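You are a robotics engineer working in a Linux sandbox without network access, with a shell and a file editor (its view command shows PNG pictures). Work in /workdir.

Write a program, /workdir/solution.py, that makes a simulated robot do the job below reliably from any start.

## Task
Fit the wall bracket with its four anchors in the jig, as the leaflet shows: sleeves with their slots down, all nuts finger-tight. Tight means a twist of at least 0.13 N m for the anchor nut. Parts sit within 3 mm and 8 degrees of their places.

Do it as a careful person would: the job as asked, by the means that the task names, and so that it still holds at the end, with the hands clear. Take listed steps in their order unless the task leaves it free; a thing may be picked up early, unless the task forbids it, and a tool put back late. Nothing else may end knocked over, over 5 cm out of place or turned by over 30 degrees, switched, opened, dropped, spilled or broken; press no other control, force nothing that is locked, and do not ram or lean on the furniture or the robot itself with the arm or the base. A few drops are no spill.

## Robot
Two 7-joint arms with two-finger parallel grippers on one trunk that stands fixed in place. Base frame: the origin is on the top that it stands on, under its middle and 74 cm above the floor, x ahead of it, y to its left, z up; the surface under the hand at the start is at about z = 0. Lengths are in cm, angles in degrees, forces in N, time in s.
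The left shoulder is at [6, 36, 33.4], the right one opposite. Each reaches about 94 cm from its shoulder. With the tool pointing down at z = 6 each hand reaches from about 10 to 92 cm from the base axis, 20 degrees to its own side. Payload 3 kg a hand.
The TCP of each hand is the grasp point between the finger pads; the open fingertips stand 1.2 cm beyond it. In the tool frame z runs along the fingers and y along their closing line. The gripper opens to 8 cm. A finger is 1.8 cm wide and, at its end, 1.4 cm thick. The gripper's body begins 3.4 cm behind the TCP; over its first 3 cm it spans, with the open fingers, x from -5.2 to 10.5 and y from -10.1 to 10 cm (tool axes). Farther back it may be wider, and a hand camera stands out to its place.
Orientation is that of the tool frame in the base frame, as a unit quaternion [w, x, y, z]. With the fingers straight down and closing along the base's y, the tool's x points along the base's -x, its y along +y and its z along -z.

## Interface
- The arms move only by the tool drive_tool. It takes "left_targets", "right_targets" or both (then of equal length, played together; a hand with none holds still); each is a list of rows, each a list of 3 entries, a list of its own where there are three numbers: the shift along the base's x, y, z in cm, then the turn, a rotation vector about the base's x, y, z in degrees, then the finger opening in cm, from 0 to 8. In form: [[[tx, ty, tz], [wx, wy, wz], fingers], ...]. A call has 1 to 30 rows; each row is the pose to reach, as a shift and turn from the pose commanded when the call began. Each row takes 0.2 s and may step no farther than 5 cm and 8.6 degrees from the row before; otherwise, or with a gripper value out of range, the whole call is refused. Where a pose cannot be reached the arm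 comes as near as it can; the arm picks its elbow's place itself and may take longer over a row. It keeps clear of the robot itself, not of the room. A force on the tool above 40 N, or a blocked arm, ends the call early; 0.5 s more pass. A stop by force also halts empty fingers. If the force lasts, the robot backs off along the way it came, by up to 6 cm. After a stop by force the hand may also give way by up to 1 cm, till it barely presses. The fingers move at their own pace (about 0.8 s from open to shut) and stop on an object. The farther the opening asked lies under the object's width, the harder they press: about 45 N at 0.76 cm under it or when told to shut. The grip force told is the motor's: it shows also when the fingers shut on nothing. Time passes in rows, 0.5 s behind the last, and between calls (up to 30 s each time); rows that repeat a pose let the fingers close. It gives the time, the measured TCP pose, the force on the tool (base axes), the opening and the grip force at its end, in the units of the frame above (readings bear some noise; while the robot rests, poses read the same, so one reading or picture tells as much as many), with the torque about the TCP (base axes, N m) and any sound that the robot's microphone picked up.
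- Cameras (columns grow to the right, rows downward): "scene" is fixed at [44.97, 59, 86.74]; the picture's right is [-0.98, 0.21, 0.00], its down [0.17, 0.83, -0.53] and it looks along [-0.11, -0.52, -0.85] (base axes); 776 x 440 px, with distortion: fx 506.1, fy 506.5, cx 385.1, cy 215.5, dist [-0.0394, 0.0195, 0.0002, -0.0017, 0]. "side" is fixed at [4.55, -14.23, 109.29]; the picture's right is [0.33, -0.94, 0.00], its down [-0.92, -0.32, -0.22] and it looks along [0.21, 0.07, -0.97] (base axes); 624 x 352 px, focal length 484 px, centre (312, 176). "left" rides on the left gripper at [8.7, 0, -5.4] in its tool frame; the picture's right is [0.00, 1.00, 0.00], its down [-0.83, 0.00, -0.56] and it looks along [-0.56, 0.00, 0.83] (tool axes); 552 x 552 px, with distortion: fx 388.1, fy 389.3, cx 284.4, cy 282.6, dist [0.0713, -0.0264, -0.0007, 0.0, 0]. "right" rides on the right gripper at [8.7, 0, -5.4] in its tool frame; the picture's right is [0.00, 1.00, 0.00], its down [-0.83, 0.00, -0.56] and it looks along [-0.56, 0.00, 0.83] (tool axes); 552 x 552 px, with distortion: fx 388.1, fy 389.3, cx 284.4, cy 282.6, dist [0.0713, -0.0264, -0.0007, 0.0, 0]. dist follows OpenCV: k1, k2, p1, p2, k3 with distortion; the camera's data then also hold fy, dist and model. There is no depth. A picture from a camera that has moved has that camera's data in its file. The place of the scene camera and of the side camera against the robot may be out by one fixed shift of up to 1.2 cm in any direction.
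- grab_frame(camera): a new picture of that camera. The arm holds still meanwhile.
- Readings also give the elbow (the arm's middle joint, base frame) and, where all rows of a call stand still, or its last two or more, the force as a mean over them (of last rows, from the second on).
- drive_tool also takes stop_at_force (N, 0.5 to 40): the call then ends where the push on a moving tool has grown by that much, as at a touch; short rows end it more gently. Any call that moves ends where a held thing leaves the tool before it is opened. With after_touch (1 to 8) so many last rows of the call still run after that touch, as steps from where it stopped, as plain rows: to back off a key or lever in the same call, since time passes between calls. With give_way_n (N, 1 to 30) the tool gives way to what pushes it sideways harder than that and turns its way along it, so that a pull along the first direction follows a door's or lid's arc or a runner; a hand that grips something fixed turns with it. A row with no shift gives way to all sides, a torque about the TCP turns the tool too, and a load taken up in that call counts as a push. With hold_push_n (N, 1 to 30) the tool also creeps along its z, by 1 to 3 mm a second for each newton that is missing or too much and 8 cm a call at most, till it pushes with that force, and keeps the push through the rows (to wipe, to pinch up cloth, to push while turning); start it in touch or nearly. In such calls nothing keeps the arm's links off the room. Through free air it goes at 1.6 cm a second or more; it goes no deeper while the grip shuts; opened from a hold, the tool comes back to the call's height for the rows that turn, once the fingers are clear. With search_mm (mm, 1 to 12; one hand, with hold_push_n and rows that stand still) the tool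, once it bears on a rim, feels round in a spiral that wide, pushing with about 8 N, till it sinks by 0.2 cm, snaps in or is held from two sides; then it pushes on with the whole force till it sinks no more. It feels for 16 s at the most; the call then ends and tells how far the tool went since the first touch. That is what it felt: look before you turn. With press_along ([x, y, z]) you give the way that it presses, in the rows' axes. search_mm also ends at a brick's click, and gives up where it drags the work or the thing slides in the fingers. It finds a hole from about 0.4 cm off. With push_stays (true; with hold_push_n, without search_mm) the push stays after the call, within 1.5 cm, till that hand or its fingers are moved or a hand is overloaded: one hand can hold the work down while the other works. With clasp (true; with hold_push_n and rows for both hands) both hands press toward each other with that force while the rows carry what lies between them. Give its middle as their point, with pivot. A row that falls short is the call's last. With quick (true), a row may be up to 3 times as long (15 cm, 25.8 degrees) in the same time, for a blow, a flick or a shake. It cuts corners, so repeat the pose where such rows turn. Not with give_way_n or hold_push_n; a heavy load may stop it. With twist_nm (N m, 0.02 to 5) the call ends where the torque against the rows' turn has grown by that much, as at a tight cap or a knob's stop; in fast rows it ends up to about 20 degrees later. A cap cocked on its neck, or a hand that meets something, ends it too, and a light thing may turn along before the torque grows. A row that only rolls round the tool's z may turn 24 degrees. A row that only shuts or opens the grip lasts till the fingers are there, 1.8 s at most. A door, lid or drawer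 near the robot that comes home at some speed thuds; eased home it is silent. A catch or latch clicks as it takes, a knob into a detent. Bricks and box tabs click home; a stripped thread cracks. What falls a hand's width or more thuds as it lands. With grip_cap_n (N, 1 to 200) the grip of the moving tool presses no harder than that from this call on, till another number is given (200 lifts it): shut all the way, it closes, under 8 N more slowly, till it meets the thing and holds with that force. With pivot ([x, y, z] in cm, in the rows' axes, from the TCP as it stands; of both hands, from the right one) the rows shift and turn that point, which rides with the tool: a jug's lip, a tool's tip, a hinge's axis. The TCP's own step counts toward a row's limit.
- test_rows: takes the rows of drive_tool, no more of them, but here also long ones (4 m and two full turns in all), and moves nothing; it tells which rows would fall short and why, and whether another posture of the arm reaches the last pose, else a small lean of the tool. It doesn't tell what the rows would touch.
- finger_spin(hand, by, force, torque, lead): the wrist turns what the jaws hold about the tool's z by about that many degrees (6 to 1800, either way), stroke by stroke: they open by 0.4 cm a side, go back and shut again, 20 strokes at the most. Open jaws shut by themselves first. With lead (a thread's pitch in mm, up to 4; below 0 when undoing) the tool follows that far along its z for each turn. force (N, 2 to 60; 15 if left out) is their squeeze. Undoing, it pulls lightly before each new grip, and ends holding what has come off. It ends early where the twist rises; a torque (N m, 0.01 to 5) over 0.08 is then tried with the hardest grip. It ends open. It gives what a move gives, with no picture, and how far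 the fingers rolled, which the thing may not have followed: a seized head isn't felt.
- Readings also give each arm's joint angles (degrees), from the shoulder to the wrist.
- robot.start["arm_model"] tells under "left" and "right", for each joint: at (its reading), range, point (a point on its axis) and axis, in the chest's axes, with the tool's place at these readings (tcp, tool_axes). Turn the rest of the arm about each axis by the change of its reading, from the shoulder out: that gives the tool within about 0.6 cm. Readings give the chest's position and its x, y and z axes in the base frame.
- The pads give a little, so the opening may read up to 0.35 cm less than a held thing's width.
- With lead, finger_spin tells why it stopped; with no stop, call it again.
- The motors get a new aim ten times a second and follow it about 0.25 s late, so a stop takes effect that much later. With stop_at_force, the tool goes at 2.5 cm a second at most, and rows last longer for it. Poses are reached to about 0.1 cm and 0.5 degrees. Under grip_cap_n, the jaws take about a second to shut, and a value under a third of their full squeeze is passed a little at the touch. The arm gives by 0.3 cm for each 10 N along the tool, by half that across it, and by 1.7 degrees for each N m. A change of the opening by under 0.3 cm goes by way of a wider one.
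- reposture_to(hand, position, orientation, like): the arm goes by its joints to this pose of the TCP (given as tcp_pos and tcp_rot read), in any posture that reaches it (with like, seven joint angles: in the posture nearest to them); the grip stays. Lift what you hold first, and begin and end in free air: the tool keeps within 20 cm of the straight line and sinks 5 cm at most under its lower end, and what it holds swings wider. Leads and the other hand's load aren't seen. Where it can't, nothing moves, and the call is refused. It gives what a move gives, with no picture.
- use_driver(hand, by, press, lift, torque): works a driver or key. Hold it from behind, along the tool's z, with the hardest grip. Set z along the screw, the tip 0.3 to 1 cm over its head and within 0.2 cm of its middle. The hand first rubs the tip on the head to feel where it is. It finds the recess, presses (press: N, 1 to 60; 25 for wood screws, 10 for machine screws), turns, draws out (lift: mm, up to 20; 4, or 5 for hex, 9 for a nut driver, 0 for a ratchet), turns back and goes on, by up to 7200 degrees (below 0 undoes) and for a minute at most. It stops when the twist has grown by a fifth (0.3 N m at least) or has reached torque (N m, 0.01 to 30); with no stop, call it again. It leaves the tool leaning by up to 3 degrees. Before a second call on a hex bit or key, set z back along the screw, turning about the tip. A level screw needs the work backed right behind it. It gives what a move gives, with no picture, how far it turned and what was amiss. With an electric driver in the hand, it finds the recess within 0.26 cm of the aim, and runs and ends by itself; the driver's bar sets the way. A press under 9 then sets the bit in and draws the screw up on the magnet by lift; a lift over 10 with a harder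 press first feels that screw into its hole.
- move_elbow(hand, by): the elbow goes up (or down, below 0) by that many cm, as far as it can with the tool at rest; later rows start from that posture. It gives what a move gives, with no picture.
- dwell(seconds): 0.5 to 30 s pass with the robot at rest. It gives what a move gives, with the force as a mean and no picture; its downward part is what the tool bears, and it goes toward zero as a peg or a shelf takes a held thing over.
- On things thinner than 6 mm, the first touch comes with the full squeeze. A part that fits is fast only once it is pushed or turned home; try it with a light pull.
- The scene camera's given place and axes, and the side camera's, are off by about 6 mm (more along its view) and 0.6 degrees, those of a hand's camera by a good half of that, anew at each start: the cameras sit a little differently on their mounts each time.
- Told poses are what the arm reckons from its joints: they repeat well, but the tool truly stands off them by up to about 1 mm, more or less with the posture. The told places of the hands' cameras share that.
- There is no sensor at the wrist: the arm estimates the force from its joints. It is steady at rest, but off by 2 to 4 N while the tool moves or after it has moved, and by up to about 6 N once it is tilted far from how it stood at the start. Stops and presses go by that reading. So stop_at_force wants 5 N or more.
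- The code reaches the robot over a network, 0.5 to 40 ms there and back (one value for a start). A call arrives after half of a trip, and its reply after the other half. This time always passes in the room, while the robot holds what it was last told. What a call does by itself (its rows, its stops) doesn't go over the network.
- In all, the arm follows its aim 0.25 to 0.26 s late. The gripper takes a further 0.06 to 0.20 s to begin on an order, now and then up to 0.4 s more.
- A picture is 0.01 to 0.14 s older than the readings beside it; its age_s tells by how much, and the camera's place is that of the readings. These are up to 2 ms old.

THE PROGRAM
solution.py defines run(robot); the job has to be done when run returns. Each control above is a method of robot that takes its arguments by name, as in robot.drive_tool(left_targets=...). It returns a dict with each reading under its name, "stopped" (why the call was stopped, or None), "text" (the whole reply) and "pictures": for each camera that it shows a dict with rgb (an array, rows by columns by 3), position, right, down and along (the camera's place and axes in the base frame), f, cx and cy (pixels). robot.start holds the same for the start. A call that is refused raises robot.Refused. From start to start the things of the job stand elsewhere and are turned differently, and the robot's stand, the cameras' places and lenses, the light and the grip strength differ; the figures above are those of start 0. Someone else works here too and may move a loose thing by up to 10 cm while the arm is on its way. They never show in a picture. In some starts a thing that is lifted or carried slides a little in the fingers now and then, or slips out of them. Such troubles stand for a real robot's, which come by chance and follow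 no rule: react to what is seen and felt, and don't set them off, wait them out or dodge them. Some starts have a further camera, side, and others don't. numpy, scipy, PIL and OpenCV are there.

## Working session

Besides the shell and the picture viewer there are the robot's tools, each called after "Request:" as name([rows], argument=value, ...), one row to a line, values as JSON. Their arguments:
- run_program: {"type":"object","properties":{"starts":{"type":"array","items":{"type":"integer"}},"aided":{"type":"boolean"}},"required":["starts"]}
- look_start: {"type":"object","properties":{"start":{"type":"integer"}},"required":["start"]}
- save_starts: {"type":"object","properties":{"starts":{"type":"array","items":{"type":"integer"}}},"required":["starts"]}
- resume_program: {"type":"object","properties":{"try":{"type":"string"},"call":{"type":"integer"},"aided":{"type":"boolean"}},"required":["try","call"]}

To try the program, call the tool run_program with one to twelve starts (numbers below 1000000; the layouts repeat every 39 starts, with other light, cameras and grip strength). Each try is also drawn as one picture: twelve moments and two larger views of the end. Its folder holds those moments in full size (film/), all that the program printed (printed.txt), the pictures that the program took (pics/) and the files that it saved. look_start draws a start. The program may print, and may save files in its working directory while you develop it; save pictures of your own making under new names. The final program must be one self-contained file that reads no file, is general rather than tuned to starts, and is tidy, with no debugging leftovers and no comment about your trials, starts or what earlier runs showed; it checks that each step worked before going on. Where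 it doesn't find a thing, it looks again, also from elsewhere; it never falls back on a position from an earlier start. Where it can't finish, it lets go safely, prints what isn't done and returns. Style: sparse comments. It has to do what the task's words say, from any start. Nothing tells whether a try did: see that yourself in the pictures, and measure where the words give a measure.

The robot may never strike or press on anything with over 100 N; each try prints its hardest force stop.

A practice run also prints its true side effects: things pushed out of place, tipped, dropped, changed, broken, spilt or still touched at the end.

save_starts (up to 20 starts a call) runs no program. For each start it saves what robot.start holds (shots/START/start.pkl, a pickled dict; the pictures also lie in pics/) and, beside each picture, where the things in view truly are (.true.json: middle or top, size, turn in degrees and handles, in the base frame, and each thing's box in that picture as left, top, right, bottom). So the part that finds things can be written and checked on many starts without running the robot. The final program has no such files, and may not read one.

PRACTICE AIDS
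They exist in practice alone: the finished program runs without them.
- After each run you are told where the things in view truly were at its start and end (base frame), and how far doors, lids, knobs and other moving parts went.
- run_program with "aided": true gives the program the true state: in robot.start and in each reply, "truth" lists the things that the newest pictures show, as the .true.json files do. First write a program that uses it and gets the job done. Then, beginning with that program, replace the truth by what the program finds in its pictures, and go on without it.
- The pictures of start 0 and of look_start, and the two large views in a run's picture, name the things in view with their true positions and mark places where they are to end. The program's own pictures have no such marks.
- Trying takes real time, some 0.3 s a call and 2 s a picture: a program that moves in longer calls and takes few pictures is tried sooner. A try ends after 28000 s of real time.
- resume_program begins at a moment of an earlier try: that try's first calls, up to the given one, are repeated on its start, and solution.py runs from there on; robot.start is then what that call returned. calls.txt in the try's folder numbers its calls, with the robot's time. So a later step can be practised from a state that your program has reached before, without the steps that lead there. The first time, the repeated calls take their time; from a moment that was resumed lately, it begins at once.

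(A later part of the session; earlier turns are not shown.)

```bash
cd /workdir/dev; cat p3.py p4.py
```

```text
def brightness(image):
    return image.mean(-1)


def tints(image):
    """Yellowness and redness, free of the brightness."""
    r, g, b = np.moveaxis(image, -1, 0)
    total = r + g + b + 40
    return (r + g - 2 * b) / total, 2 * (r - g) / total


def mean_over(raster, kernel):
    return cv2.filter2D(raster, -1, (kernel / kernel.sum()).astype(np.float32), borderType=cv2.BORDER_REPLICATE)


def band(grid, inner, outer, toward=None):
    """A ring kernel, or a quarter of it."""
    n = int(outer * grid.scale + 1.5)
    offsets = np.moveaxis(np.mgrid[-n:n + 1, -n:n + 1], 0, -1)
    r = norm(offsets)
    kernel = np.clip(r - inner * grid.scale + (0.5 if inner else 1), 0, 1) * np.clip(outer * grid.scale - r + 0.5, 0, 1)
    return kernel if toward is None else kernel * (np.abs(wrap(heading(offsets) - toward)) <= 45)


def oblong(grid, half, yaw, reach, middle=(0, 0)):
    n = int(reach * grid.scale + 1.5)
    local = np.moveaxis(np.mgrid[-n:n + 1, -n:n + 1], 0, -1) @ rz(yaw)[:2, :2] - np.multiply(middle, grid.scale)
    return np.clip(np.multiply(half, grid.scale) - np.abs(local) + 0.5, 0, 1).prod(-1)


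def peaks(grid, raster, least, apart, most=12):
    top = (raster == maximum_filter(raster, int(2 * apart * grid.scale) | 1)) & (raster > least)
    cells = []
    for cell in sorted(np.argwhere(top), key=lambda c: -raster[tuple(c)]):
        if len(cells) < most and all(norm(cell - other) > apart * grid.scale for other in cells):
            cells.append(cell)
    return [(grid.place(c), tuple(c)) for c in cells]


def mosaic(views, grid, z):
    """The median picture of the level z."""
    stack = np.array([np.where(valid[..., None] > 0, image, 999).astype(np.int16)
                      for image, valid in (v.flatten(grid, z) for v in views)])
    stack.sort(0)
    count = (stack[..., 0] < 999).sum(0)
    middle = [np.take_along_axis(stack, k[None, ..., None], 0)[0] for k in (np.maximum(count - 1, 0) // 2, count // 2 % len(views))]
    return np.where(count[..., None] > 0, (middle[0] + middle[1]) / 2, 0).astype(np.float32)


def find_jig(view):
    """The jig by its four dark rings: x, y, z, yaw and a score."""
    grid = Grid([8, -45], [60, 50], 4)
    image, valid = view.flatten(grid, SOCKET_TOP - 0.3)
    light = np.log(brightness(image) + 10)
    outside = np.min([mean_over(light, band(grid, 2.2, 2.7, a)) for a in range(0, 360, 90)], 0)
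    rings = np.clip(outside - mean_over(light, band(grid, 1.2, 1.7)), 0, 0.7) * cv2.erode(valid, np.ones((13, 13)))
    places = grid.places()
    best = (None, 0)
    for yaw in range(-90, 90, 3):
        score = np.sort([grid.read(rings, places + (rz(yaw) @ c)[:2]) for c in CORNERS], 0)[:3].mean(0)
        if score.max() > best[1]:
            best = np.r_[places.reshape(-1, 2)[score.argmax()], 0, yaw], score.max()
    return best


def brass(image):
    yellow, red = tints(image)
    return np.clip((yellow - np.maximum(red, 0) - 0.15) / 0.15, 0, 1)


def steel(image):
    return np.clip(image[..., 2] - image[..., 0], 12, 55) / 22


def radial(grid, raster, radius, soft):
    """How evenly a raster rises outward across a circle, from -1 to 1."""
    slope = np.gradient(cv2.GaussianBlur(raster, (0, 0), 0.6))
    size, kernel = np.hypot(*slope) + soft, band(grid, radius - 0.09, radius + 0.09)
    out = unit(np.moveaxis(np.indices(kernel.shape) - len(kernel) // 2, 0, -1))
    return sum(cv2.filter2D(s / size, -1, (kernel * out[..., k] / kernel.sum()).astype(np.float32)) for k, s in enumerate(slope))


def sweep(yaws, response):
    """The best response over the yaws at each cell, and its yaw."""
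    responses = np.array([response(yaw) for yaw in yaws])
    return responses.max(0), np.array(yaws)[responses.argmax(0)]


def block(grid, raster, half, yaw, margin=1.0, middle=(0, 0), open_side=0.0):
    """How much an oblong stands out from its surroundings; open_side leaves out the margin beyond its +x side."""
    reach = norm(np.add(half, margin) + np.abs(middle))
    inside = oblong(grid, half, yaw, reach, middle)
    outside = oblong(grid, np.add(half, [margin - open_side / 2, margin]), yaw, reach, np.subtract(middle, [open_side / 2, 0])) - inside
    return cv2.filter2D(raster, -1, (inside / inside.sum() - outside / outside.sum()).astype(np.float32))


def ridge(grid, raster, half, yaw):
    """How much a bar stands out from both of its sides."""
    strips = [mean_over(raster, oblong(grid, (half, 0.45), yaw, half + 1, (0, y))) for y in (0, -1.3, 1.3)]
    return strips[0] - np.maximum(strips[1], strips[2])


def on_its_side(yaw, rise=0.0):
    return rz(yaw) @ turn(EY, 90 - rise)


def within(p, place, half):
    """Whether points lie in the oblong that has its middle and yaw at place."""
    return (np.abs((np.asarray(p)[..., :2] - place[:2]) @ rz(place[3])[:2, :2]) < half).all(-1)


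BOARDS = {'washers': (np.array([5.0, 10.5]), DECK), 'rack': (np.array([2.5, 10.5]), 3.2), 'pegs': (np.array([2.5, 10.5]), DECK)}
STATIONS = np.outer([-7.5, -2.5, 2.5, 7.5], EY)
LEAFLET_HALF, LEAFLET_SLOPE = np.array([10.5, 21.0]), 57.0
LEAST_SEATED = {'bolt': 0.36, 'sleeve': 0.36, 'bracket': 0.35, 'washer': 0.4, 'nut': 0.4}
LEAST_SCORE = {'bolt': 0.36, 'sleeve': 0.42, 'bracket': 0.35, 'washer': 0.48, 'nut': 0.45}


def board_edges(name):
    half, top = BOARDS[name]
    holes = [circle(1.17, top, 1, 12, p) for p in STATIONS if name == 'rack']
    edges = np.vstack([slab(half, top, np.zeros(3), 0, 24)] + holes)
    return lambda eye: edges


class Survey:
    """Finds the things on the table in a set of views."""

    def __init__(self, views, low, high, jig, bases):
        self.views, self.tracers = views, [Tracer(v) for v in views]
        self.grid, self.rough, self.levels = Grid(low, high, 6), Grid(low, high, 3), {}
        self.jig, self.boards, self.parts = jig, {}, []
        self.leaflet = self.find_leaflet()
        places = self.grid.places()
        self.table = np.all([norm(places - base[:2]) > radius for base, radius in bases], 0)
        if self.leaflet is not None:
            self.table &= ~within(places, self.leaflet, LEAFLET_HALF)
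        self.find_boards()

    def find_parts(self, known, wanted):
        """The parts besides the known ones, up to the wanted number of each kind."""
        self.parts = list(known)
        for finder, kinds in ((self.standing_bolts, ['bolt']), (self.bracket, ['bracket']), (self.standing_sleeves, ['sleeve']),
                              (self.lying_bolts, ['bolt']), (self.lying_sleeves, ['sleeve']), (self.rings, ['washer', 'nut'])):
            for part in sorted(finder() if any(wanted[kind] for kind in kinds) else (), key=lambda part: -part.score):
                if wanted[part.kind] and part.score > LEAST_SCORE[part.kind] and not self.taken(part.middle):
                    self.parts.append(part)
                    wanted[part.kind] -= 1
        for place in (place for name, place in self.boards.items() if name == 'washers'):
            washers = [part.pos - place[:3] for part in self.parts if part.kind == 'washer' and within(part.pos, place, BOARDS['washers'][0])]
            place[3] += 180 * (sum(p @ rz(place[3]) @ EX for p in washers) < 0)
        return self.parts[len(known):]

    def level(self, z):
        if z not in self.levels:
            self.levels[z] = mosaic(self.views, self.grid, z)
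        return self.levels[z]

    def taken(self, p, room=1.3):
        """Whether a part that was found before fills this place."""
        for part in self.parts:
            if part.kind == 'bracket':
                if p[2] < part.pos[2] + 0.5 and part.pos[2] < 5 and within(p, np.r_[part.pos, part.yaw], PLATE_HALF):
                    return True
            else:
                along = np.clip((p - part.pos) @ part.axis, -2 * (not part.lying), LENGTH[part.kind] + 2 * (not part.lying))
                if norm(p - part.pos - along * part.axis) < room:
                    return True
        return False

    def floors(self, p):
        """The levels on which a thing may rest at this place."""
        out = {0.0}
        if within(p, self.jig, JIG_HALF + 0.5):
            out = {DECK} | (out if not within(p, self.jig, JIG_HALF - 0.5) else set())
        for name, place in self.boards.items():
            half, top = BOARDS[name]
            if within(p, place, half + 0.5):
                out = {top} | (out if not within(p, place, half - 0.5) else set()) | ({RAIL} if name == 'washers' else set())
        return sorted(out)

    def watching(self, p, most=4):
        """The nearest views that show a point."""
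        return sorted((t for t in self.tracers if t.shows(p)), key=lambda t: norm(t.view.pos - p))[:most]

    def best(self, guesses, reach=0.4, **freedom):
        """The guess that the views bear out best, fitted."""
        tracers = self.watching(guesses[0].middle)
        if not tracers:
            return guesses[0]
        return refine(tracers, seek(tracers, guesses, reach)[0], **freedom)

    def find_leaflet(self):
        image = self.level(0.7)[::2, ::2]
        white = np.clip((brightness(image) - 110) / 30, 0, 1) * np.clip(2 - np.abs(tints(image)[1] + 0.03) / 0.06, 0, 1)
        white *= np.clip(2 - np.abs(tints(image)[0]) / 0.08, 0, 1)
        score, yaws = sweep(range(-40, 41, 2), lambda yaw: block(self.rough, white, (0.8, 21), yaw, 1.0, (0.8, 0), 1.0))
        for p, cell in peaks(self.rough, score * (self.rough.places()[..., 0] > 30), 0.4, 5, 1):
            return np.r_[at_height(p, 0) + rz(yaws[cell]) @ EX * LEAFLET_HALF[0], yaws[cell]]

    def find_boards(self):
        wood = np.clip((tints(self.level(2.1)[::2, ::2])[0] - 0.12) / 0.08, 0, 1) * self.table[::2, ::2]
        for names in (['washers'], ['rack', 'pegs'], ['rack', 'pegs']):
            names = [name for name in names if name not in self.boards]
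            half = BOARDS[names[0]][0]
            score, yaws = sweep(range(-90, 90, 3), lambda yaw: block(self.rough, wood, half, yaw))
            for p, cell in peaks(self.rough, score, 0.55, 5, 1):
                fits, tracers = {}, self.watching(at_height(p, 1), 6)
                for name in names if tracers else ():
                    x = fit(tracers, board_edges(name), upright, [*p, 0, yaws[cell]], [1, 1, 0.05, 3], (7, 5, 3, 2))
                    fits[support(tracers, board_edges(name), upright, x)[0]] = name, x
                    wood *= ~within(self.rough.places(), x, half + 0.3)
                if fits:
                    self.boards.update([fits[max(fits)]])

    def standing_bolts(self):
        columns = np.min([mean_over(brass(self.level(z)), band(self.grid, 0, 0.45)) for z in (6.0, 7.2, 10.0)], 0)
        columns -= 0.5 * mean_over(brass(self.level(10.0)), band(self.grid, 0.8, 1.2))
        holes = [self.jig[:3] + CORNERS @ rz(self.jig[3]).T]
        holes += [x[:3] + STATIONS @ rz(x[3]).T for name, x in self.boards.items() if name == 'rack']
        for p, _ in peaks(self.grid, columns * self.table, 0.3, 1.5, 10):
            floors = [DECK] if norm(np.vstack(holes)[:, :2] - p).min() < 1 else [f for f in self.floors(p) if f == 0]
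            if floors and not self.taken(at_height(p, 6)):
                yield self.best([Part('bolt', at_height(p, floor)) for floor in floors])

    def standing_sleeves(self):
        for floor in (0.0, DECK):
            image = self.level(floor + LENGTH['sleeve'])
            ring = radial(self.grid, np.log(brightness(image) + 20), 0.6, 0.03)
            ring -= mean_over(np.clip(tints(image)[0] * 5, 0, 1), band(self.grid, 0.6, 0.8))
            for p, _ in peaks(self.grid, ring * self.table, 0.3, 1.5, 16):
                if floor in self.floors(p) and not self.taken(at_height(p, 4)):
                    yield self.best([Part('sleeve', at_height(p, floor))], 0.25)

    def bars(self, kind, mask):
        """Places and yaws of what may be a lying bolt or sleeve."""
        for z in (0.7, 2.1):
            raster = cv2.blur(mask(self.level(z)), (3, 3))[::2, ::2]
            score, yaws = sweep(range(0, 180, 8), lambda yaw: ridge(self.rough, raster, LENGTH[kind] / 2, yaw))
            for p, cell in peaks(self.rough, score * self.table[::2, ::2], 0.35, 2, 6):
                for floor in self.floors(p):
                    if abs(floor + 0.8 - z) < 0.9 and not self.taken(at_height(p, floor + 0.8)):
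                        yield at_height(p, floor + 0.8), yaws[cell]

    def lying_bolts(self):
        for p, yaw in self.bars('bolt', brass):
            guesses = [Part.centred('bolt', p, on_its_side(yaw + a + b, -2.4)) for a in (0, 180) for b in (-4, 0, 4)]
            yield self.best(guesses, 0.7, rise=0.3, lean=4)

    def lying_sleeves(self):
        for p, yaw in self.bars('sleeve', steel):
            part = self.best([Part.centred('sleeve', p, on_its_side(yaw + a)) for a in (-5, 0, 5)], 0.6, rise=0.1, lean=2)
            yield part if slot_side(self.watching(p), part) > 0 else flipped(part)

    def rings(self):
        """Nuts and washers."""
        blobs = []
        for z in (0.7, 2.1):
            gold = brass(self.level(z))
            blobs.append(mean_over(gold, band(self.grid, 0, 1.15)) - mean_over(gold, band(self.grid, 1.5, 2.0)))
        for p, _ in peaks(self.grid, np.max(blobs, 0) * self.table, 0.15, 1.5, 24):
            floors = [floor for floor in self.floors(p) if not self.taken(at_height(p, floor + 0.5), 1.7)]
            guesses = [Part('washer', at_height(p, floor)) for floor in floors]
            guesses += [Part('nut', at_height(p, floor), rz(a)) for floor in floors for a in range(0, 60, 15)]
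            if not guesses:
                continue
            part = self.best(guesses, 0.5)
            others = [self.best([part], 0.1, rise=0.3, lean=15)]
            if part.score < 0.65:
                poses = itertools.product(floors, range(0, 180, 20))
                others.append(self.best([Part.centred('nut', at_height(p, z + 0.95), on_its_side(a)) for z, a in poses], 0.5))
            yield max([part] + others, key=lambda other: other.score + 0.03 * (other is part) + 0.04 * other.lying)

    def bracket(self):
        image = self.level(0.7)[::2, ::2]
        dark = np.clip((85 - brightness(image)) / 30, 0, 1) * np.clip((tints(image)[1] + 0.14) / 0.08, 0, 1)
        dark *= (brightness(image) > 0) * self.table[::2, ::2]
        score, yaws = sweep(range(0, 180, 5), lambda yaw: block(self.rough, dark, PLATE_HALF, yaw))
        for p, cell in peaks(self.rough, score, 0.3, 5, 1):
            guesses = [Part('bracket', at_height(p, floor), rz(yaws[cell] + a)) for floor in (0, DECK) for a in range(-4, 5, 2)]
            part = self.best(guesses, 0.7)
            loose = self.best([part], 0.3, rise=0.5, lean=8)
            yield loose if loose.score > part.score + 0.05 else part


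def box_points(half, heights, middle=(0, 0), spacing=0.5):
    x, y = (c + np.linspace(-h, h, int(2 * h / spacing) + 2) for c, h in zip(middle, half))
    return np.array(list(itertools.product(x, y, heights)))


def pipe_points(radius, heights, middle=(0, 0), n=12):
    return np.vstack([radius * around(n) + at_height(middle, z) for z in heights])


def placed(points, place):
    return points @ rz(place[3]).T + at_height(place, 0)


SOLIDS = {
    'bolt': np.vstack([pipe_points(1.08, (0, 0.8)), pipe_points(0.6, np.linspace(1.4, 9.4, 13), n=8)]),
    'sleeve': pipe_points(0.8, np.linspace(0, 6, 10)),
    'bracket': np.vstack([box_points(PLATE_HALF, [0, PLATE_TOP])]
                         + [box_points((np.sqrt(2.3 ** 2 - max(z - 2.3, 0) ** 2) + 0.01, 0.22), [z], (0, y))
                            for y in (-1.43, 1.43) for z in (1.2, 2.3, 3.0, 3.6, 4.1, 4.45, 4.59)]),
    'washer': pipe_points(1.3, (0, 0.25), n=16),
    'nut': pipe_points(1.05, (0, 0.5, 1))}
JIG_POINTS = np.vstack([box_points(JIG_HALF, [DECK])] + [box_points((1.2, 1.2), [0.4], (0, y)) for y in (-10.1, 10.1)]
                       + [pipe_points(0.45, [0.7], (0, y)) for y in (-10.1, 10.1)]
                       + [pipe_points(r, [SOCKET_TOP], c, 20) for c in CORNERS for r in (1.3, SOCKET_RADIUS)])
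MAST_POINTS = np.vstack([pipe_points(5.5, (1, 3, 5, 7), n=24), box_points((9.8, 2.7), (8, 11.3), (-1.5, 0), 1.0)]
                        + [pipe_points(2.3, [z], (2.9 - 0.23 * z, 0), 8) for z in range(12, 80, 2)])


def solid(part):
    return SOLIDS[part.kind] @ part.rot.T + part.pos


def board_points(name, place):
    half, top = BOARDS[name]
    extra = {'rack': [box_points(half, [top / 2], spacing=1.0)], 'pegs': [pipe_points(0.5, [2.8], p) for p in STATIONS],
             'washers': [box_points((0.55, 10), [RAIL], (2.5, 0))]}
    return placed(np.vstack([box_points(half, [top])] + extra[name]), place)


def leaflet_points(place):
    points = box_points(LEAFLET_HALF, [0], spacing=1.2)
    points[:, 2] = np.minimum((points[:, 0] + LEAFLET_HALF[0]) * np.tan(np.radians(LEAFLET_SLOPE)), 25.5)
    sides = points[np.abs(points[:, 1]) > LEAFLET_HALF[1] - 0.1]
    return placed(np.vstack([points] + [sides * [1, 1, k] for k in np.arange(0, 1, 0.1)]), place)


def hand_boxes(gap):
    """The hand's half on its +y side: low corner, high corner and the margin to keep. The fingers come first."""
    g = gap / 2
    return [((-0.9, g, -0.6), (0.9, g + 1.4, 1.2), 0.12), ((-1.0, g + 0.1, -2.0), (1.0, g + 2.05, -0.6), 0.15),
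            ((-1.05, g + 0.3, -3.4), (1.05, g + 2.7, -2.0), 0.2), ((-3.2, 0, -10.5), (3.2, 10.1, -3.4), 0.4),
            ((-5.2, 0, -8.3), (-3.0, 1.8, -4.5), 0.35), ((3.0, 0, -9.0), (7.0, 1.0, -4.6), 0.4),
            ((6.9, 0, -7.2), (10.5, 1.5, -3.6), 0.4), ((-4.8, 0, -21.0), (4.8, 4.8, -10.5), 0.8),
            ((-4.0, 0, -16.0), (4.0, 8.8, -11.0), 0.8)]


def hand_corners(gap, first=0):
    corners = np.array([c for low, high, _ in hand_boxes(gap)[first:] for c in itertools.product(*zip(low, high))])
    return np.vstack([corners, corners * [1, -1, 1]])


def lowest(R, gap, held=None):
    """How far the hand and its load reach below the TCP."""
    points = hand_corners(gap) if held is None else np.vstack([hand_corners(gap), solid(held)])
    return -(R[..., 2, :] @ points.T).min(-1)


def hand_room(cloud, p, R, gap, most=2.0):
    """The room between the hand and the cloud or the table at each pose, beyond the margins."""
    room = np.minimum((p[:, 2:] + R[:, 2] @ hand_corners(gap, 3).T).min(1) - 0.35, most)
    floor = (p[:, 2] - lowest(R, gap)).min() - most
    cloud = cloud[(cloud[:, 2] > floor) & ((cloud > p.min(0) - 24) & (cloud < p.max(0) + 24)).all(1)].astype(np.float32)
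    for k in np.nonzero(room > 0)[0]:
        local = (cloud - p[k].astype(np.float32)) @ R[k].astype(np.float32)
        local[:, 1] = np.abs(local[:, 1])
        local = local[(local[:, 2] < 1.2 + most) & (np.abs(local[:, :2]) < 10.5 + most).all(1)]
        for low, high, margin in hand_boxes(gap) if len(local) else ():
            outside = np.maximum(np.maximum(np.float32(low) - local, local - np.float32(high)), 0)
            room[k] = min(room[k], np.sqrt(np.einsum('ij,ij->i', outside, outside).min()) - margin)
            if room[k] < 0:
                break
    return room


# Points in the hand, and how far the robot keeps each from the axis of an arm's base.
GUARDS = np.array([[0, y, -2.44, 12.83] for y in (-6.1, -3, 0, 3, 6.1)] + [[0, y, -4.3, 14.17] for y in (-2, 2)]
                  + [[0, 0, z, 17.25] for z in (-12, -16)] + [[9.3, 0, -5.4, 9.76]])
TRUNK = np.array([0.6, 0, 5.1])


def steps(start, end, slow):
    """Points on a way down, close together around the heights where a touch is likely."""
    heights = [start[2]]
    while heights[-1] > end[2]:
        room = min(abs(heights[-1] - z + 0.1) for z in slow)
        heights.append(max(heights[-1] - np.clip(room - 0.45, 0.14, 0.45), end[2]))
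    return [end + (start - end) * (z - end[2]) / (start[2] - end[2]) for z in heights[1:]] or [end]


class Arm:
    """One arm: what it can reach, and how it is moved."""

    def __init__(self, robot, hand, readings):
        self.robot, self.hand, self.readings = robot, hand, readings
        self.side = 1 if hand == 'left' else -1
        self.kin = Kinematics(readings['arm_model'][hand], np.array(readings['chest position']), np.array(readings['chest axes']))
        self.base = self.kin.base + [0.44, 0, 0]
        self.opening = min(8.0, self.read('finger_gap'))
        self.mount, self.other, self.jig, self.held, self.width = Mount(), None, None, None, 0.0
        self.parked = False

    def read(self, name):
        return self.readings[f'{self.hand}_{name}']

    def pose(self):
        return np.array(self.read('tcp_pos'), float), Rotation.from_quat(np.roll(self.read('tcp_rot'), -1)).as_matrix()

    def joints(self):
        return np.array(self.read('joint angles'), float)

    def seeds(self, p, R):
        bearing, q = heading(p - self.kin.base), np.tile([0.0, 0, 0, 130, 0, 55, 0], (len(p), 1))
        middle = (self.kin.low[6] + self.kin.high[6]) / 2
        q[:, 0] = bearing * self.kin.axes[0, 2]
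        q[:, 6] = middle + wrap(self.roll_sense() * (heading(R[:, :, 1]) - 90 - bearing) - middle)
        return q

    def is_at(self, q, p, R):
        """Whether the tool has the pose, in a posture like q."""
        here, turned = self.pose()
        alike = norm(np.diff(self.links(np.array([q, self.joints()])), axis=0)).max() < 9 and abs(q[6] - self.joints()[6]) < 25
        return alike and norm(here - p) < 0.8 and norm(rotvec(R @ turned.T)) < 4

    def roll_sense(self):
        """How the last joint's reading follows the yaw of a hand that points down."""
        return -np.sign(self.kin.axes[6] @ self.kin.rot[:, 2])

    def roll_left(self, q, way):
        """How far the last joint can still turn the hand's yaw up (way 1) or down (way -1)."""
        return self.kin.high[6] - q[..., 6] if way * self.roll_sense() > 0 else q[..., 6] - self.kin.low[6]

    def links(self, q):
        """Points along the arm from the shoulder to the hand."""
        tcp, rot, points, _ = self.kin.forward(q)
        chain = [points[:, 1], points[:, 3], points[:, 4], tcp - 21 * rot[:, :, 2], tcp - 7 * rot[:, :, 2]]
        return np.stack([a + (b - a) * k / n for a, b, n in zip(chain, chain[1:], (4, 7, 2, 3)) for k in range(1, n + 1)], 1)

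    def body_room(self, p, R):
        """The room between the hand and the robot's bases and trunk."""
        points = p[:, None] + GUARDS[:, :3] @ R.transpose(0, 2, 1)
        waist = 0.176 * np.clip(points[..., 2] - 10.7, 0, 10) + np.clip(points[..., 2] - 38, 0, 99)
        rooms = [norm(points[..., :2] - arm.base[:2]) + waist for arm in (self, self.other)]
        rooms.append(norm(np.maximum(points - TRUNK, [-99, -99, 0])) + 4.4)
        return (np.min(rooms, 0) - GUARDS[:, 3]).min(1) - 0.3

    def link_room(self, q, cloud):
        """The room around the arm's links, with the other arm parked."""
        links, tall = self.links(q), cloud[cloud[:, 2] > 5]
        room = np.minimum(cKDTree(tall).query(links[:, :-3])[0].min(1), links[:, :-3, 2].min(1)) - 7.5
        return np.minimum(room, cKDTree(self.other.links(self.other.rest())[0]).query(links)[0].min(1) - 14)

    def rest(self):
        """The posture in which the arm is out of the other's way."""
        bearing = 50 * self.side
        p, R = at_height(self.kin.base + 35 * rz(bearing) @ EX, 42)[None], tool(bearing)[None]
        return self.kin.solve(p, R, self.seeds(p, R))[0][0]

    def hub(self, q):
        """A posture high over the open table, on the side that q is turned to."""
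        bearing = heading(self.kin.forward(q)[0][0] - self.kin.base)
        return np.r_[np.clip(bearing, -45, 45) * self.kin.axes[0, 2], self.rest()[1:6], q[6]]

    def rate(self, p, R, gap, cloud, seed=None):
        """Postures for tool poses, and a cost that is infinite where they can't be taken."""
        q, cost = np.zeros((len(p), 7)), np.full(len(p), np.inf)
        body = self.body_room(p, R)
        k = np.nonzero((body > 0) & (norm(p - self.kin.base) < 100))[0]
        if len(k):
            q[k], solved = self.kin.solve(p[k], R[k], self.seeds(p[k], R[k]) if seed is None else seed, 24)
            k = k[solved & (np.abs(q[k, 2]) < 70) & (np.abs(q[k, 4]) < 115) & (q[k, 3] > 22)]
        if len(k):
            room = np.minimum(hand_room(cloud, p[k], R[k], gap), self.link_room(q[k], cloud))
            slack = np.minimum(q[k] - self.kin.low, self.kin.high - q[k]).min(1)
            strain = np.clip(1 - slack / 15, 0, 1) + np.clip(1 - body[k] / 1.5, 0, 1) + np.clip(1.3 - q[k, 3] / 60, 0, 1)
            cost[k] = np.where(room > 0, 2 * np.clip(1 - room / 1.2, 0, 1) ** 2 + strain, np.inf)
        return q, cost

    def call(self, name, **arguments):
        reply = getattr(self.robot, name)(**arguments)
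        self.readings.update({key: value for key, value in reply.items() if key.startswith(HANDS)})
        note('  call', self.hand, name, reply['clock'], self.pose()[0], self.read('finger_gap'), self.read('ft_force'), self.joints(), remarks(reply))
        if self.held is not None and self.read('finger_gap') < self.width - 0.45:
            kind, self.held = self.held.kind, None
            raise Trouble(f'a {kind} slipped out of the fingers')
        return reply

    def drive(self, rows, **options):
        rows = [[[float(v) for v in shift], [float(v) for v in turned], float(self.opening)] for shift, turned in rows]
        return self.call('drive_tool', **{self.hand + '_targets': rows}, **options)

    def rows(self, poses, step):
        """Rows from where the tool is, each with the number of the pose that it leads to."""
        here, turned = self.pose()
        p0, R0, out = here, turned, []
        for index, (p, R) in enumerate(poses):
            w = rotvec(R @ R0.T)
            n = max(1, int(np.ceil(max(norm(p - p0) / step, norm(w) / 8.0))))
            out += [((p0 + (p - p0) * k / n - here, rotvec(turn(w, k / n) @ R0 @ turned.T)), index + (k == n)) for k in range(1, n + 1)]
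            p0, R0 = p, R
        return out

    def follow(self, poses, step=4.5, rest=0, **options):
        """Drives through the poses; tells whether it got to the end without a stop."""
        self.parked = False
        for _ in range(8):
            rows = self.rows(poses, step)
            batch = [row for row, _ in rows[:21]]
            reply = self.drive(batch + batch[-1:] * rest * (len(rows) <= 21), **options)
            if reply['stopped'] and not options:
                raise Trouble('the arm met something')
            if reply['stopped']:
                return False
            if len(rows) <= 21:
                break
            poses = poses[rows[20][1]:]
        p, R = self.pose()
        if norm(p - poses[-1][0]) > 0.8 or norm(rotvec(R @ poses[-1][1].T)) > 4:
            raise Unreached('a pose was out of reach')
        return True

    def move(self, p, R=None, **how):
        return self.follow([(np.array(p, float), self.pose()[1] if R is None else R)], **how)

    def settle(self, p, R, point=np.zeros(3)):
        """Brings a point of the tool closely to where it is at the pose p, R."""
        self.move(p, R, rest=1)
        for _ in range(3):
            here, turned = self.pose()
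            miss = p + R @ point - here - turned @ point
            if norm(miss[:2]) < 0.035 and norm(rotvec(R @ turned.T)) < 0.6:
                break
            self.move(p, R, rest=1) if norm(rotvec(R @ turned.T)) > 0.6 else self.move(here + miss, rest=1)

    def descend(self, z, step=0.15, force=7.0):
        """Goes straight down to the height z unless it touches something first."""
        p, R = self.pose()
        return p[2] <= z or self.move(at_height(p, z), R, step=step, stop_at_force=force)

    def fingers(self, opening):
        self.opening = float(np.clip(opening, 0, 8))
        self.drive([(np.zeros(3), np.zeros(3))])
        return self.read('finger_gap')

    def let_go(self, opening):
        self.held = None
        self.fingers(opening)

    def can_follow(self, poses):
        p0, R0 = self.pose()
        rows = [[list(map(float, p - p0)), list(map(float, rotvec(R @ R0.T))), self.opening] for p, R in poses]
        text = self.robot.test_rows(**{self.hand + '_targets': rows})['text']
        note('  test', text)
        return 'fall short' not in text

    def reposture(self, q, p=None, R=None):
        """Goes by the joints; tells whether the robot found a way."""
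        if p is None:
            p, R = (value[0] for value in self.kin.forward(q)[:2])
        self.parked = False
        try:
            reply = self.call('reposture_to', hand=self.hand, position=list(map(float, p)), like=list(map(float, q)),
                              orientation=list(map(float, np.roll(Rotation.from_matrix(R).as_quat(), 1))))
        except self.robot.Refused:
            return False
        return not reply['stopped']

    def look(self):
        picture = self.call('grab_frame', camera=self.hand)['pictures'][self.hand]
        return View(picture, self.pose()[0], self.read('finger_gap'), self.mount)
```

```bash
cd /workdir/dev; cat p5.py
```

```text
KINDS = ('bolt', 'sleeve', 'bracket', 'washer', 'nut')
GRIP_AT = {'bolt': 8.3, 'sleeve': 4.9, 'bracket': 3.1, 'washer': 0.125, 'nut': 0.5}
WIDTH = {'bolt': 1.12, 'sleeve': 1.57, 'bracket': 3.22, 'washer': 2.5, 'nut': 1.86}
SYMMETRY = {'bolt': 60, 'sleeve': 20, 'bracket': 180, 'washer': 20, 'nut': 20}
RELEASE = {'bolt': DECK, 'sleeve': 4.0, 'bracket': SEAT['bracket'], 'washer': 9.9, 'nut': TIP - 0.1}
PITCHES = {0: 0.0, 10: 0.7, -10: 0.7, 20: 1.0, -20: 1.2, 30: 1.5, 40: 2.0, 48: 2.5, 56: 3.0, 65: 3.8}
RINGS = ('washer', 'nut')
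PAD = np.array([0, 0, 0.3])
CRUISE, FAR_SIDE = 2.3, 69.0


class Site:
    """What stands where."""

    def __init__(self):
        self.jig, self.leaflet, self.boards = None, None, {}
        self.loose, self.fitted = [], {}
        self.lean = np.zeros((4, 3))

    def corners(self, kind):
        return [0] if kind == 'bracket' else range(4)

    def vacant(self, kind):
        return [corner for corner in self.corners(kind) if (kind, corner) not in self.fitted]

    def seat(self, kind, corner, jig=None, z=None):
        """A part in its place in the jig, on the bolts as they were last seen to stand."""
        jig = self.jig if jig is None else jig
        sockets = placed(CORNERS, jig)
        tips, yaw = sockets + self.lean * (kind != 'bolt'), jig[3] + 30 * (kind == 'bolt')
        if kind == 'bracket':
            arms, middle = sockets - sockets.mean(0), tips.mean(0)
            yaw += np.degrees(np.cross(arms, tips - middle)[:, 2].sum() / (arms ** 2).sum())
        else:
            middle = tips[corner]
        return Part(kind, at_height(middle, (SEAT[kind] if z is None else z) + jig[2]), rz(yaw))

    def assembly(self, before):
        """The parts that are in the jig by the time that a kind has its turn."""
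        return [self.seat(kind, corner) for kind in KINDS[:KINDS.index(before)] for corner in self.corners(kind)]

    def cloud(self, without=None, parts=None):
        """Points on everything that the hand has to keep clear of."""
        parts = self.loose + list(self.fitted.values()) if parts is None else parts
        points = [placed(JIG_POINTS, self.jig), MAST_POINTS] + [board_points(*board) for board in self.boards.items()]
        points += [] if self.leaflet is None else [leaflet_points(self.leaflet)]
        return np.vstack(points + [solid(part) for part in parts if part is not without])

    def height(self, R, gap, held=None):
        """The height of the TCP at which the hand and its load pass over all the work."""
        return max([TIP] + [part.top[2] for part in self.fitted.values()]) + CRUISE + lowest(R, gap, held)

    def floor(self, part):
        """The level that the fingertips have to stay above."""
        bottom = solid(part)[:, 2].min()
        if part.kind == 'washer' and bottom > RAIL - 0.3:
            return bottom - (RAIL - DECK)
        return bottom if part.tilt > 8 and not part.lying else min((0.0, DECK, RAIL, 3.2), key=lambda z: abs(z - bottom))

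    def on_jig(self, part):
        return within(solid(part), self.jig, JIG_HALF).any()


class Grip:
    """One way of taking a part: the tool's pose, and the way there from above."""

    def __init__(self, arm, part, p, R, style, q, cost):
        self.arm, self.part, self.p, self.R, self.q, self.cost = arm, part, p, R, q, cost
        self.held = part.carried(-p @ R, R.T)
        self.width, self.gap, self.pinch = style.width, style.width + style.slack, style.pinch
        self.route = None


# Yaws come with costs of their own. Shift moves the grip along the level, lift upward; a pinch has the fingertips on the floor.
Style = namedtuple('Style', 'cost pitch yaws width slack shift lift pinch', defaults=(1.4, 0.0, 0.0, False))


def grip_styles(part, floor):
    width, both = WIDTH[part.kind], [(0, 0), (180, 0)]
    across = [(90, 0), (270, 0)]
    if part.lying and part.kind == 'nut':
        styles = [Style(cost + abs(shift), pitch, both, 2.1, shift=shift)
                  for pitch, cost in ((45, 0), (30, 0.5), (0, 1.5)) for shift in (0, -0.6, 0.6)]
        styles += [Style(5 + lift, 0, across, LENGTH['nut'], lift=lift) for lift in (0, DECK)]
    elif part.lying:
        leans = ((50, 0, 0), (42, 0, 0.7), (-25, 180, 2.0), (-12, 180, 2.5), (0, 180, 3.0), (0, 0, 4.0), (25, 0, 4.0), (25, 180, 4.0))
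        styles = [Style(cost + 0.6 * down + 2 * lift, pitch, [(yaw, 0)], width, shift=down * (1 if yaw == 0 else -1), lift=lift)
                  for pitch, yaw, cost in leans for down in range(5) for lift in (0, 0.4)]
        styles += [Style(6 + lift, 0, across, LENGTH['sleeve'], lift=lift) for lift in (0, 0.4) if part.kind == 'sleeve']
    elif part.kind == 'nut':
        yaws = [(a, (0.3, 0.9, 0.6, 0, 0.6, 0.9)[a // 10 % 6]) for a in range(0, 360, 10)]
        styles = [Style(cost + 3 * abs(shift), pitch, yaws, width, shift=shift)
                  for pitch, cost in PITCHES.items() if pitch < 50 for shift in (0, -0.55, 0.55)]
    elif part.kind == 'washer':
        yaws = [(a, 0) for a in range(0, 360, 8)]
        styles = [Style(1.2 + abs(pitch) / 5, pitch, yaws, width, lift=part.pos[2] - floor, pinch=True) for pitch in (0, 8, -8)]
        styles += [Style(cost, pitch, yaws, width) for pitch, cost in PITCHES.items() if pitch < 50 and part.pos[2] > floor + 0.5]
    else:
        yaws = both if part.kind == 'bracket' else [(a, 0) for a in range(0, 360, 12)]
        styles = [Style(cost, pitch, yaws, width) for pitch, cost in PITCHES.items() if abs(pitch) != 10 or part.kind == 'bracket']
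    return styles + [style._replace(cost=style.cost + 1.2, slack=0.7) for style in styles]


def grip_point(part, R, style, floor):
    """Where the TCP is to be."""
    inside = np.array([0, 0, 0.85]) if part.kind in RINGS and not part.lying else PAD
    p = (part.middle if style.width > 5 else part.pos + part.axis * GRIP_AT[part.kind]) - R @ inside
    short = floor + style.lift + 0.15 + 0.9 * abs(R[2, 0]) + 1.2 * abs(R[2, 2]) - p[2]
    corner = np.clip(R[2, 0], -0.6, 0.6) * (short > 0 and part.kind == 'nut')
    return p + max(short, 0) * UP + unit(at_height(R[:, 0], 0)) * (style.shift + 0.7 * corner)


def at_rest(part):
    """How a part comes to rest that is let go of just over the table."""
    if abs(part.axis[2]) > 0.55:
        return Part(part.kind, at_height(part.middle, 0), rz(heading(part.rot[:, 0])))
    return part.carried(-solid(part)[:, 2].min() * UP, np.eye(3))


def samples(route, step=1.5):
    return np.vstack([route[:1]] + [np.linspace(a, b, int(norm(b - a) / step) + 2)[1:] for a, b in zip(route, route[1:])])


def load_is_clear(cloud, held, p, R):
    """Whether a held part passes over the cloud at all these poses."""
    points = (solid(held)[::3] @ R.transpose(0, 2, 1) + p[:, None]).reshape(-1, 3)
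    cloud = cloud[cloud[:, 2] > points[:, 2].min() - 0.2]
    return not len(cloud) or cKDTree(cloud * [1, 1, 0.7]).query(points * [1, 1, 0.7])[0].min() > 0.6


class Planner:
    """Chooses arms, grips and ways."""

    def __init__(self, site, arms):
        self.site, self.arms, self.failed = site, arms, []

    def rate(self, arm, p, R, gap, cloud, seed=None):
        q, cost = arm.rate(p, R, gap, cloud, seed)
        cost[(p[:, :1] + R[:, 0] @ hand_corners(gap).T).max(1) > FAR_SIDE] = np.inf
        for other, place, rotation in self.failed:
            cost += 2.5 * (other is arm) * (norm(p - place) < 2) * (norm(rotvec(R @ rotation.T)) < 14)
        return q, cost

    def grips(self, part, cloud, style):
        """The grips of one style that the hand has room for and an arm can reach."""
        start = part.yaw if part.lying or part.kind in ('bracket', 'nut') else 0
        R = np.array([tool(start + yaw, style.pitch) for yaw, _ in style.yaws])
        p = np.array([grip_point(part, rotation, style, self.site.floor(part)) for rotation in R])
        roomy = np.nonzero(hand_room(cloud, p, R, style.width, 0.1) > 0)[0]
        for arm in self.arms if len(roomy) else ():
            for k, q, cost in zip(roomy, *self.rate(arm, p[roomy], R[roomy], style.width + style.slack, cloud)):
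                if np.isfinite(cost):
                    cost += style.cost + style.yaws[k][1] + 0.4 * arm.parked + np.abs(q - arm.joints()).max() / 400
                    yield Grip(arm, part, p[k], R[k], style, q, cost)

    def way_up(self, grip, cloud):
        """Finds the grip's way between the part and the travelling height."""
        arm, part, p, R = grip.arm, grip.part, grip.p, grip.R
        lift = p + UP * (0.6 if part.lying else {'bolt': 2.6, 'sleeve': 1.9}.get(part.kind, 0.6))
        top, outward = self.site.height(R, grip.gap, grip.held), unit(at_height(p - arm.base, 0))
        crowd = np.vstack([cloud, solid(part)])
        for way in (UP, -R[:, 2], unit(UP + outward), unit(UP + 2.2 * outward)):
            bend = lift + way * min(12, (top - lift[2]) / way[2])
            route = np.array([p, lift, bend, at_height(bend, top)])
            path = samples(route)
            turns = np.tile(R, (len(path), 1, 1))
            q, cost = self.rate(arm, path, turns, grip.gap, crowd, grip.q)
            aloft = path[:, 2] > lift[2] + 0.01
            if np.isfinite(cost).all() and (way[2] > 0.999 or load_is_clear(cloud, grip.held, path[aloft], turns[aloft])):
                grip.route, grip.q = route, q[-1]
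                return True
        return False

    def best_grip(self, parts, usable=lambda grip: True, scenery=None, limit=np.inf):
        """The cheapest grip on any of the parts that has a way up and is usable."""
        styles = [(style, part) for part in parts for style in grip_styles(part, self.site.floor(part)) if style.cost < limit]
        styles.sort(key=lambda pair: pair[0].cost)
        clouds, waiting = {part: self.site.cloud(part, scenery) for part in parts}, []
        for (style, part), bound in zip(styles, [style.cost for style, _ in styles[1:]] + [limit]):
            waiting = sorted(waiting + list(self.grips(part, clouds[part], style)), key=lambda grip: grip.cost)
            while waiting and waiting[0].cost < min(bound + 0.4 * (bound > style.cost), limit):
                grip = waiting.pop(0)
                if self.way_up(grip, clouds[grip.part]) and usable(grip):
                    return grip
        return None

    def deliveries(self, arm, held, p, R, cloud, extra):
        """Those poses at which a held part can be let go of, the best first, with the posture at the travelling height."""
        gap = max(WIDTH[held.kind], abs(held.axis[1]) * LENGTH[held.kind]) + 0.8
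        q, cost = self.rate(arm, p, R, gap, cloud)
        cost = cost + extra + np.abs(q - arm.joints()).max(1) / 300
        if held.kind == 'nut' and p[0, 2] > TIP:
            cost += arm.roll_left(q, 1) / 40
        for k in np.argsort(cost)[:min(np.isfinite(cost).sum(), 8)]:
            path = samples(np.array([p[k], at_height(p[k], self.site.height(R[k], gap, held))]), 2.5)
            turns = np.tile(R[k], (len(path), 1, 1))
            postures, costs = self.rate(arm, path, turns, gap, cloud, q[k])
            if np.isfinite(costs).all() and (held.kind != 'bracket' or p[k, 2] > TIP or load_is_clear(cloud, held, path, turns)):
                yield p[k], R[k], postures[-1]

    def insertion(self, arm, held, corner, without=None):
        """How a held part is brought into its place, or None."""
        seat = self.site.seat(held.kind, corner, arm.jig, RELEASE[held.kind])
        options = list(itertools.product((0, 1.5, 3.0) if held.kind == 'sleeve' else (0,), range(0, 360, SYMMETRY[held.kind])))
        R, higher = np.array([rz(a) @ seat.rot @ held.rot.T for _, a in options]), np.array(options)[:, 0]
        p = seat.pos - R @ held.pos + np.outer(higher, UP)
        return next(self.deliveries(arm, held, p, R, self.site.cloud(without), higher / 2), None)

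    def free_spots(self, arm, kind, near, without=None):
        """Open places on the table within the arm's easy reach, the best ones first."""
        site, size = self.site, 8.5 if kind == 'bracket' else 1.5
        spots = lattice((20, 2), (50, 2), (0, 1)) + at_height(site.jig, 0)
        cloud = site.cloud(without)
        low, tall = (cKDTree(cloud[cloud[:, 2] > z, :2]).query(spots[:, :2])[0] for z in (0.05, 4.0))
        assembly = norm(np.maximum(np.abs((spots - at_height(site.jig, 0)) @ rz(site.jig[3]))[:, :2] - PLATE_HALF, 0))
        own, other = (norm(spots[:, :2] - one.base[:2]) for one in (arm, arm.other))
        cost = (norm(spots - near) / 40 + np.clip(size + 3.5 - low, 0, 9) + np.clip(8 - tall, 0, 9) / 2
                + np.clip(10 - assembly, 0, 9) / 2 + np.clip(30 - own, 0, 99) / 2 + np.clip(own - 62, 0, 99) / 4
                + np.clip(24 - other, 0, 99) / 2 + np.clip(20 - spots[:, 0], 0, 99) / 4)
        cost[(low < size + 1.2) | (assembly < 6)] = np.inf
        chosen = []
        for k in np.argsort(cost)[:min(np.isfinite(cost).sum(), 200)]:
            if all(norm(spots[k] - spot) > 5 for spot in chosen):
                chosen.append(spots[k])
        return chosen[:6]

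    def deposit(self, arm, held, near, without=None):
        """Where and how to set a held part down, as upright as the hand can turn it, so that it is easy to take again."""
        site, ring = self.site, held.kind in RINGS
        natural = wrap(np.degrees(np.arctan2(held.axis[0], -held.axis[2])), 180 if ring else 360)
        options = [(natural, 0)] + [(pitch, 2 + abs(pitch - natural) / 15) for pitch in (-25, -12, 0, 25, 45) if ring]
        if abs(held.axis[1]) > 0.7:
            options = [(0, 0)]
        elif abs(natural) > 30 and not ring:
            options += [(wrap(natural + 90, 180), 3)]
        R = np.array([tool(yaw, pitch) for pitch, _ in options for yaw in range(0, 360, 30)])
        drop = np.maximum(lowest(R, WIDTH[held.kind] + 0.8) + 0.08, -(R[:, 2] @ solid(held).T).min(1))
        later = site.assembly(held.kind) + [part for part in site.loose if part is not without and KINDS.index(part.kind) > KINDS.index(held.kind)]
        fallback = None
        for spot in self.free_spots(arm, held.kind, near, without):
            p = np.c_[spot[:2] - (R @ held.middle)[:, :2], drop]
            for found in self.deliveries(arm, held, p, R, site.cloud(without), np.repeat([cost for _, cost in options], 12)):
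                part, fallback = at_rest(held.carried(*found[:2])), fallback or found
                if self.best_grip([part], scenery=later, limit=1.4 + 1.2 * (part.kind == 'washer')):
                    return found
                if not part.lying:
                    break
        return fallback

    def flight(self, arm, goal):
        """Tool poses that lead high over the work to a posture."""
        cloud, start = self.site.cloud(), arm.joints()
        for via in ([], [arm.hub(start)], [arm.hub(goal)], [arm.hub(start), arm.hub(goal)]):
            stops = [start, *via, goal]
            q = np.vstack([np.linspace(a, b, int(np.abs(b - a).max()) + 2) for a, b in zip(stops, stops[1:])])
            p, R = arm.kin.forward(q)[:2]
            p[:, 2] = np.maximum(p[:, 2], self.site.height(R, arm.opening, arm.held))
            steps = np.maximum(norm(np.diff(p, axis=0)) / 3.8, norm(rotvec(R[1:] @ R[:-1].transpose(0, 2, 1))) / 7.0)
            k = np.unique(np.searchsorted(np.cumsum(steps), np.arange(1, steps.sum() - 0.3, 0.95)))
            q, p, R = q[k], p[k], R[k]
            if not len(k) or (min(arm.body_room(p, R).min() + 0.3, arm.link_room(q, cloud).min() + 1) > 0
                              and hand_room(cloud, p, R, arm.opening).min() > 0
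                              and (arm.held is None or load_is_clear(cloud, arm.held, p, R))):
                return list(zip(p, R))
        return None
```

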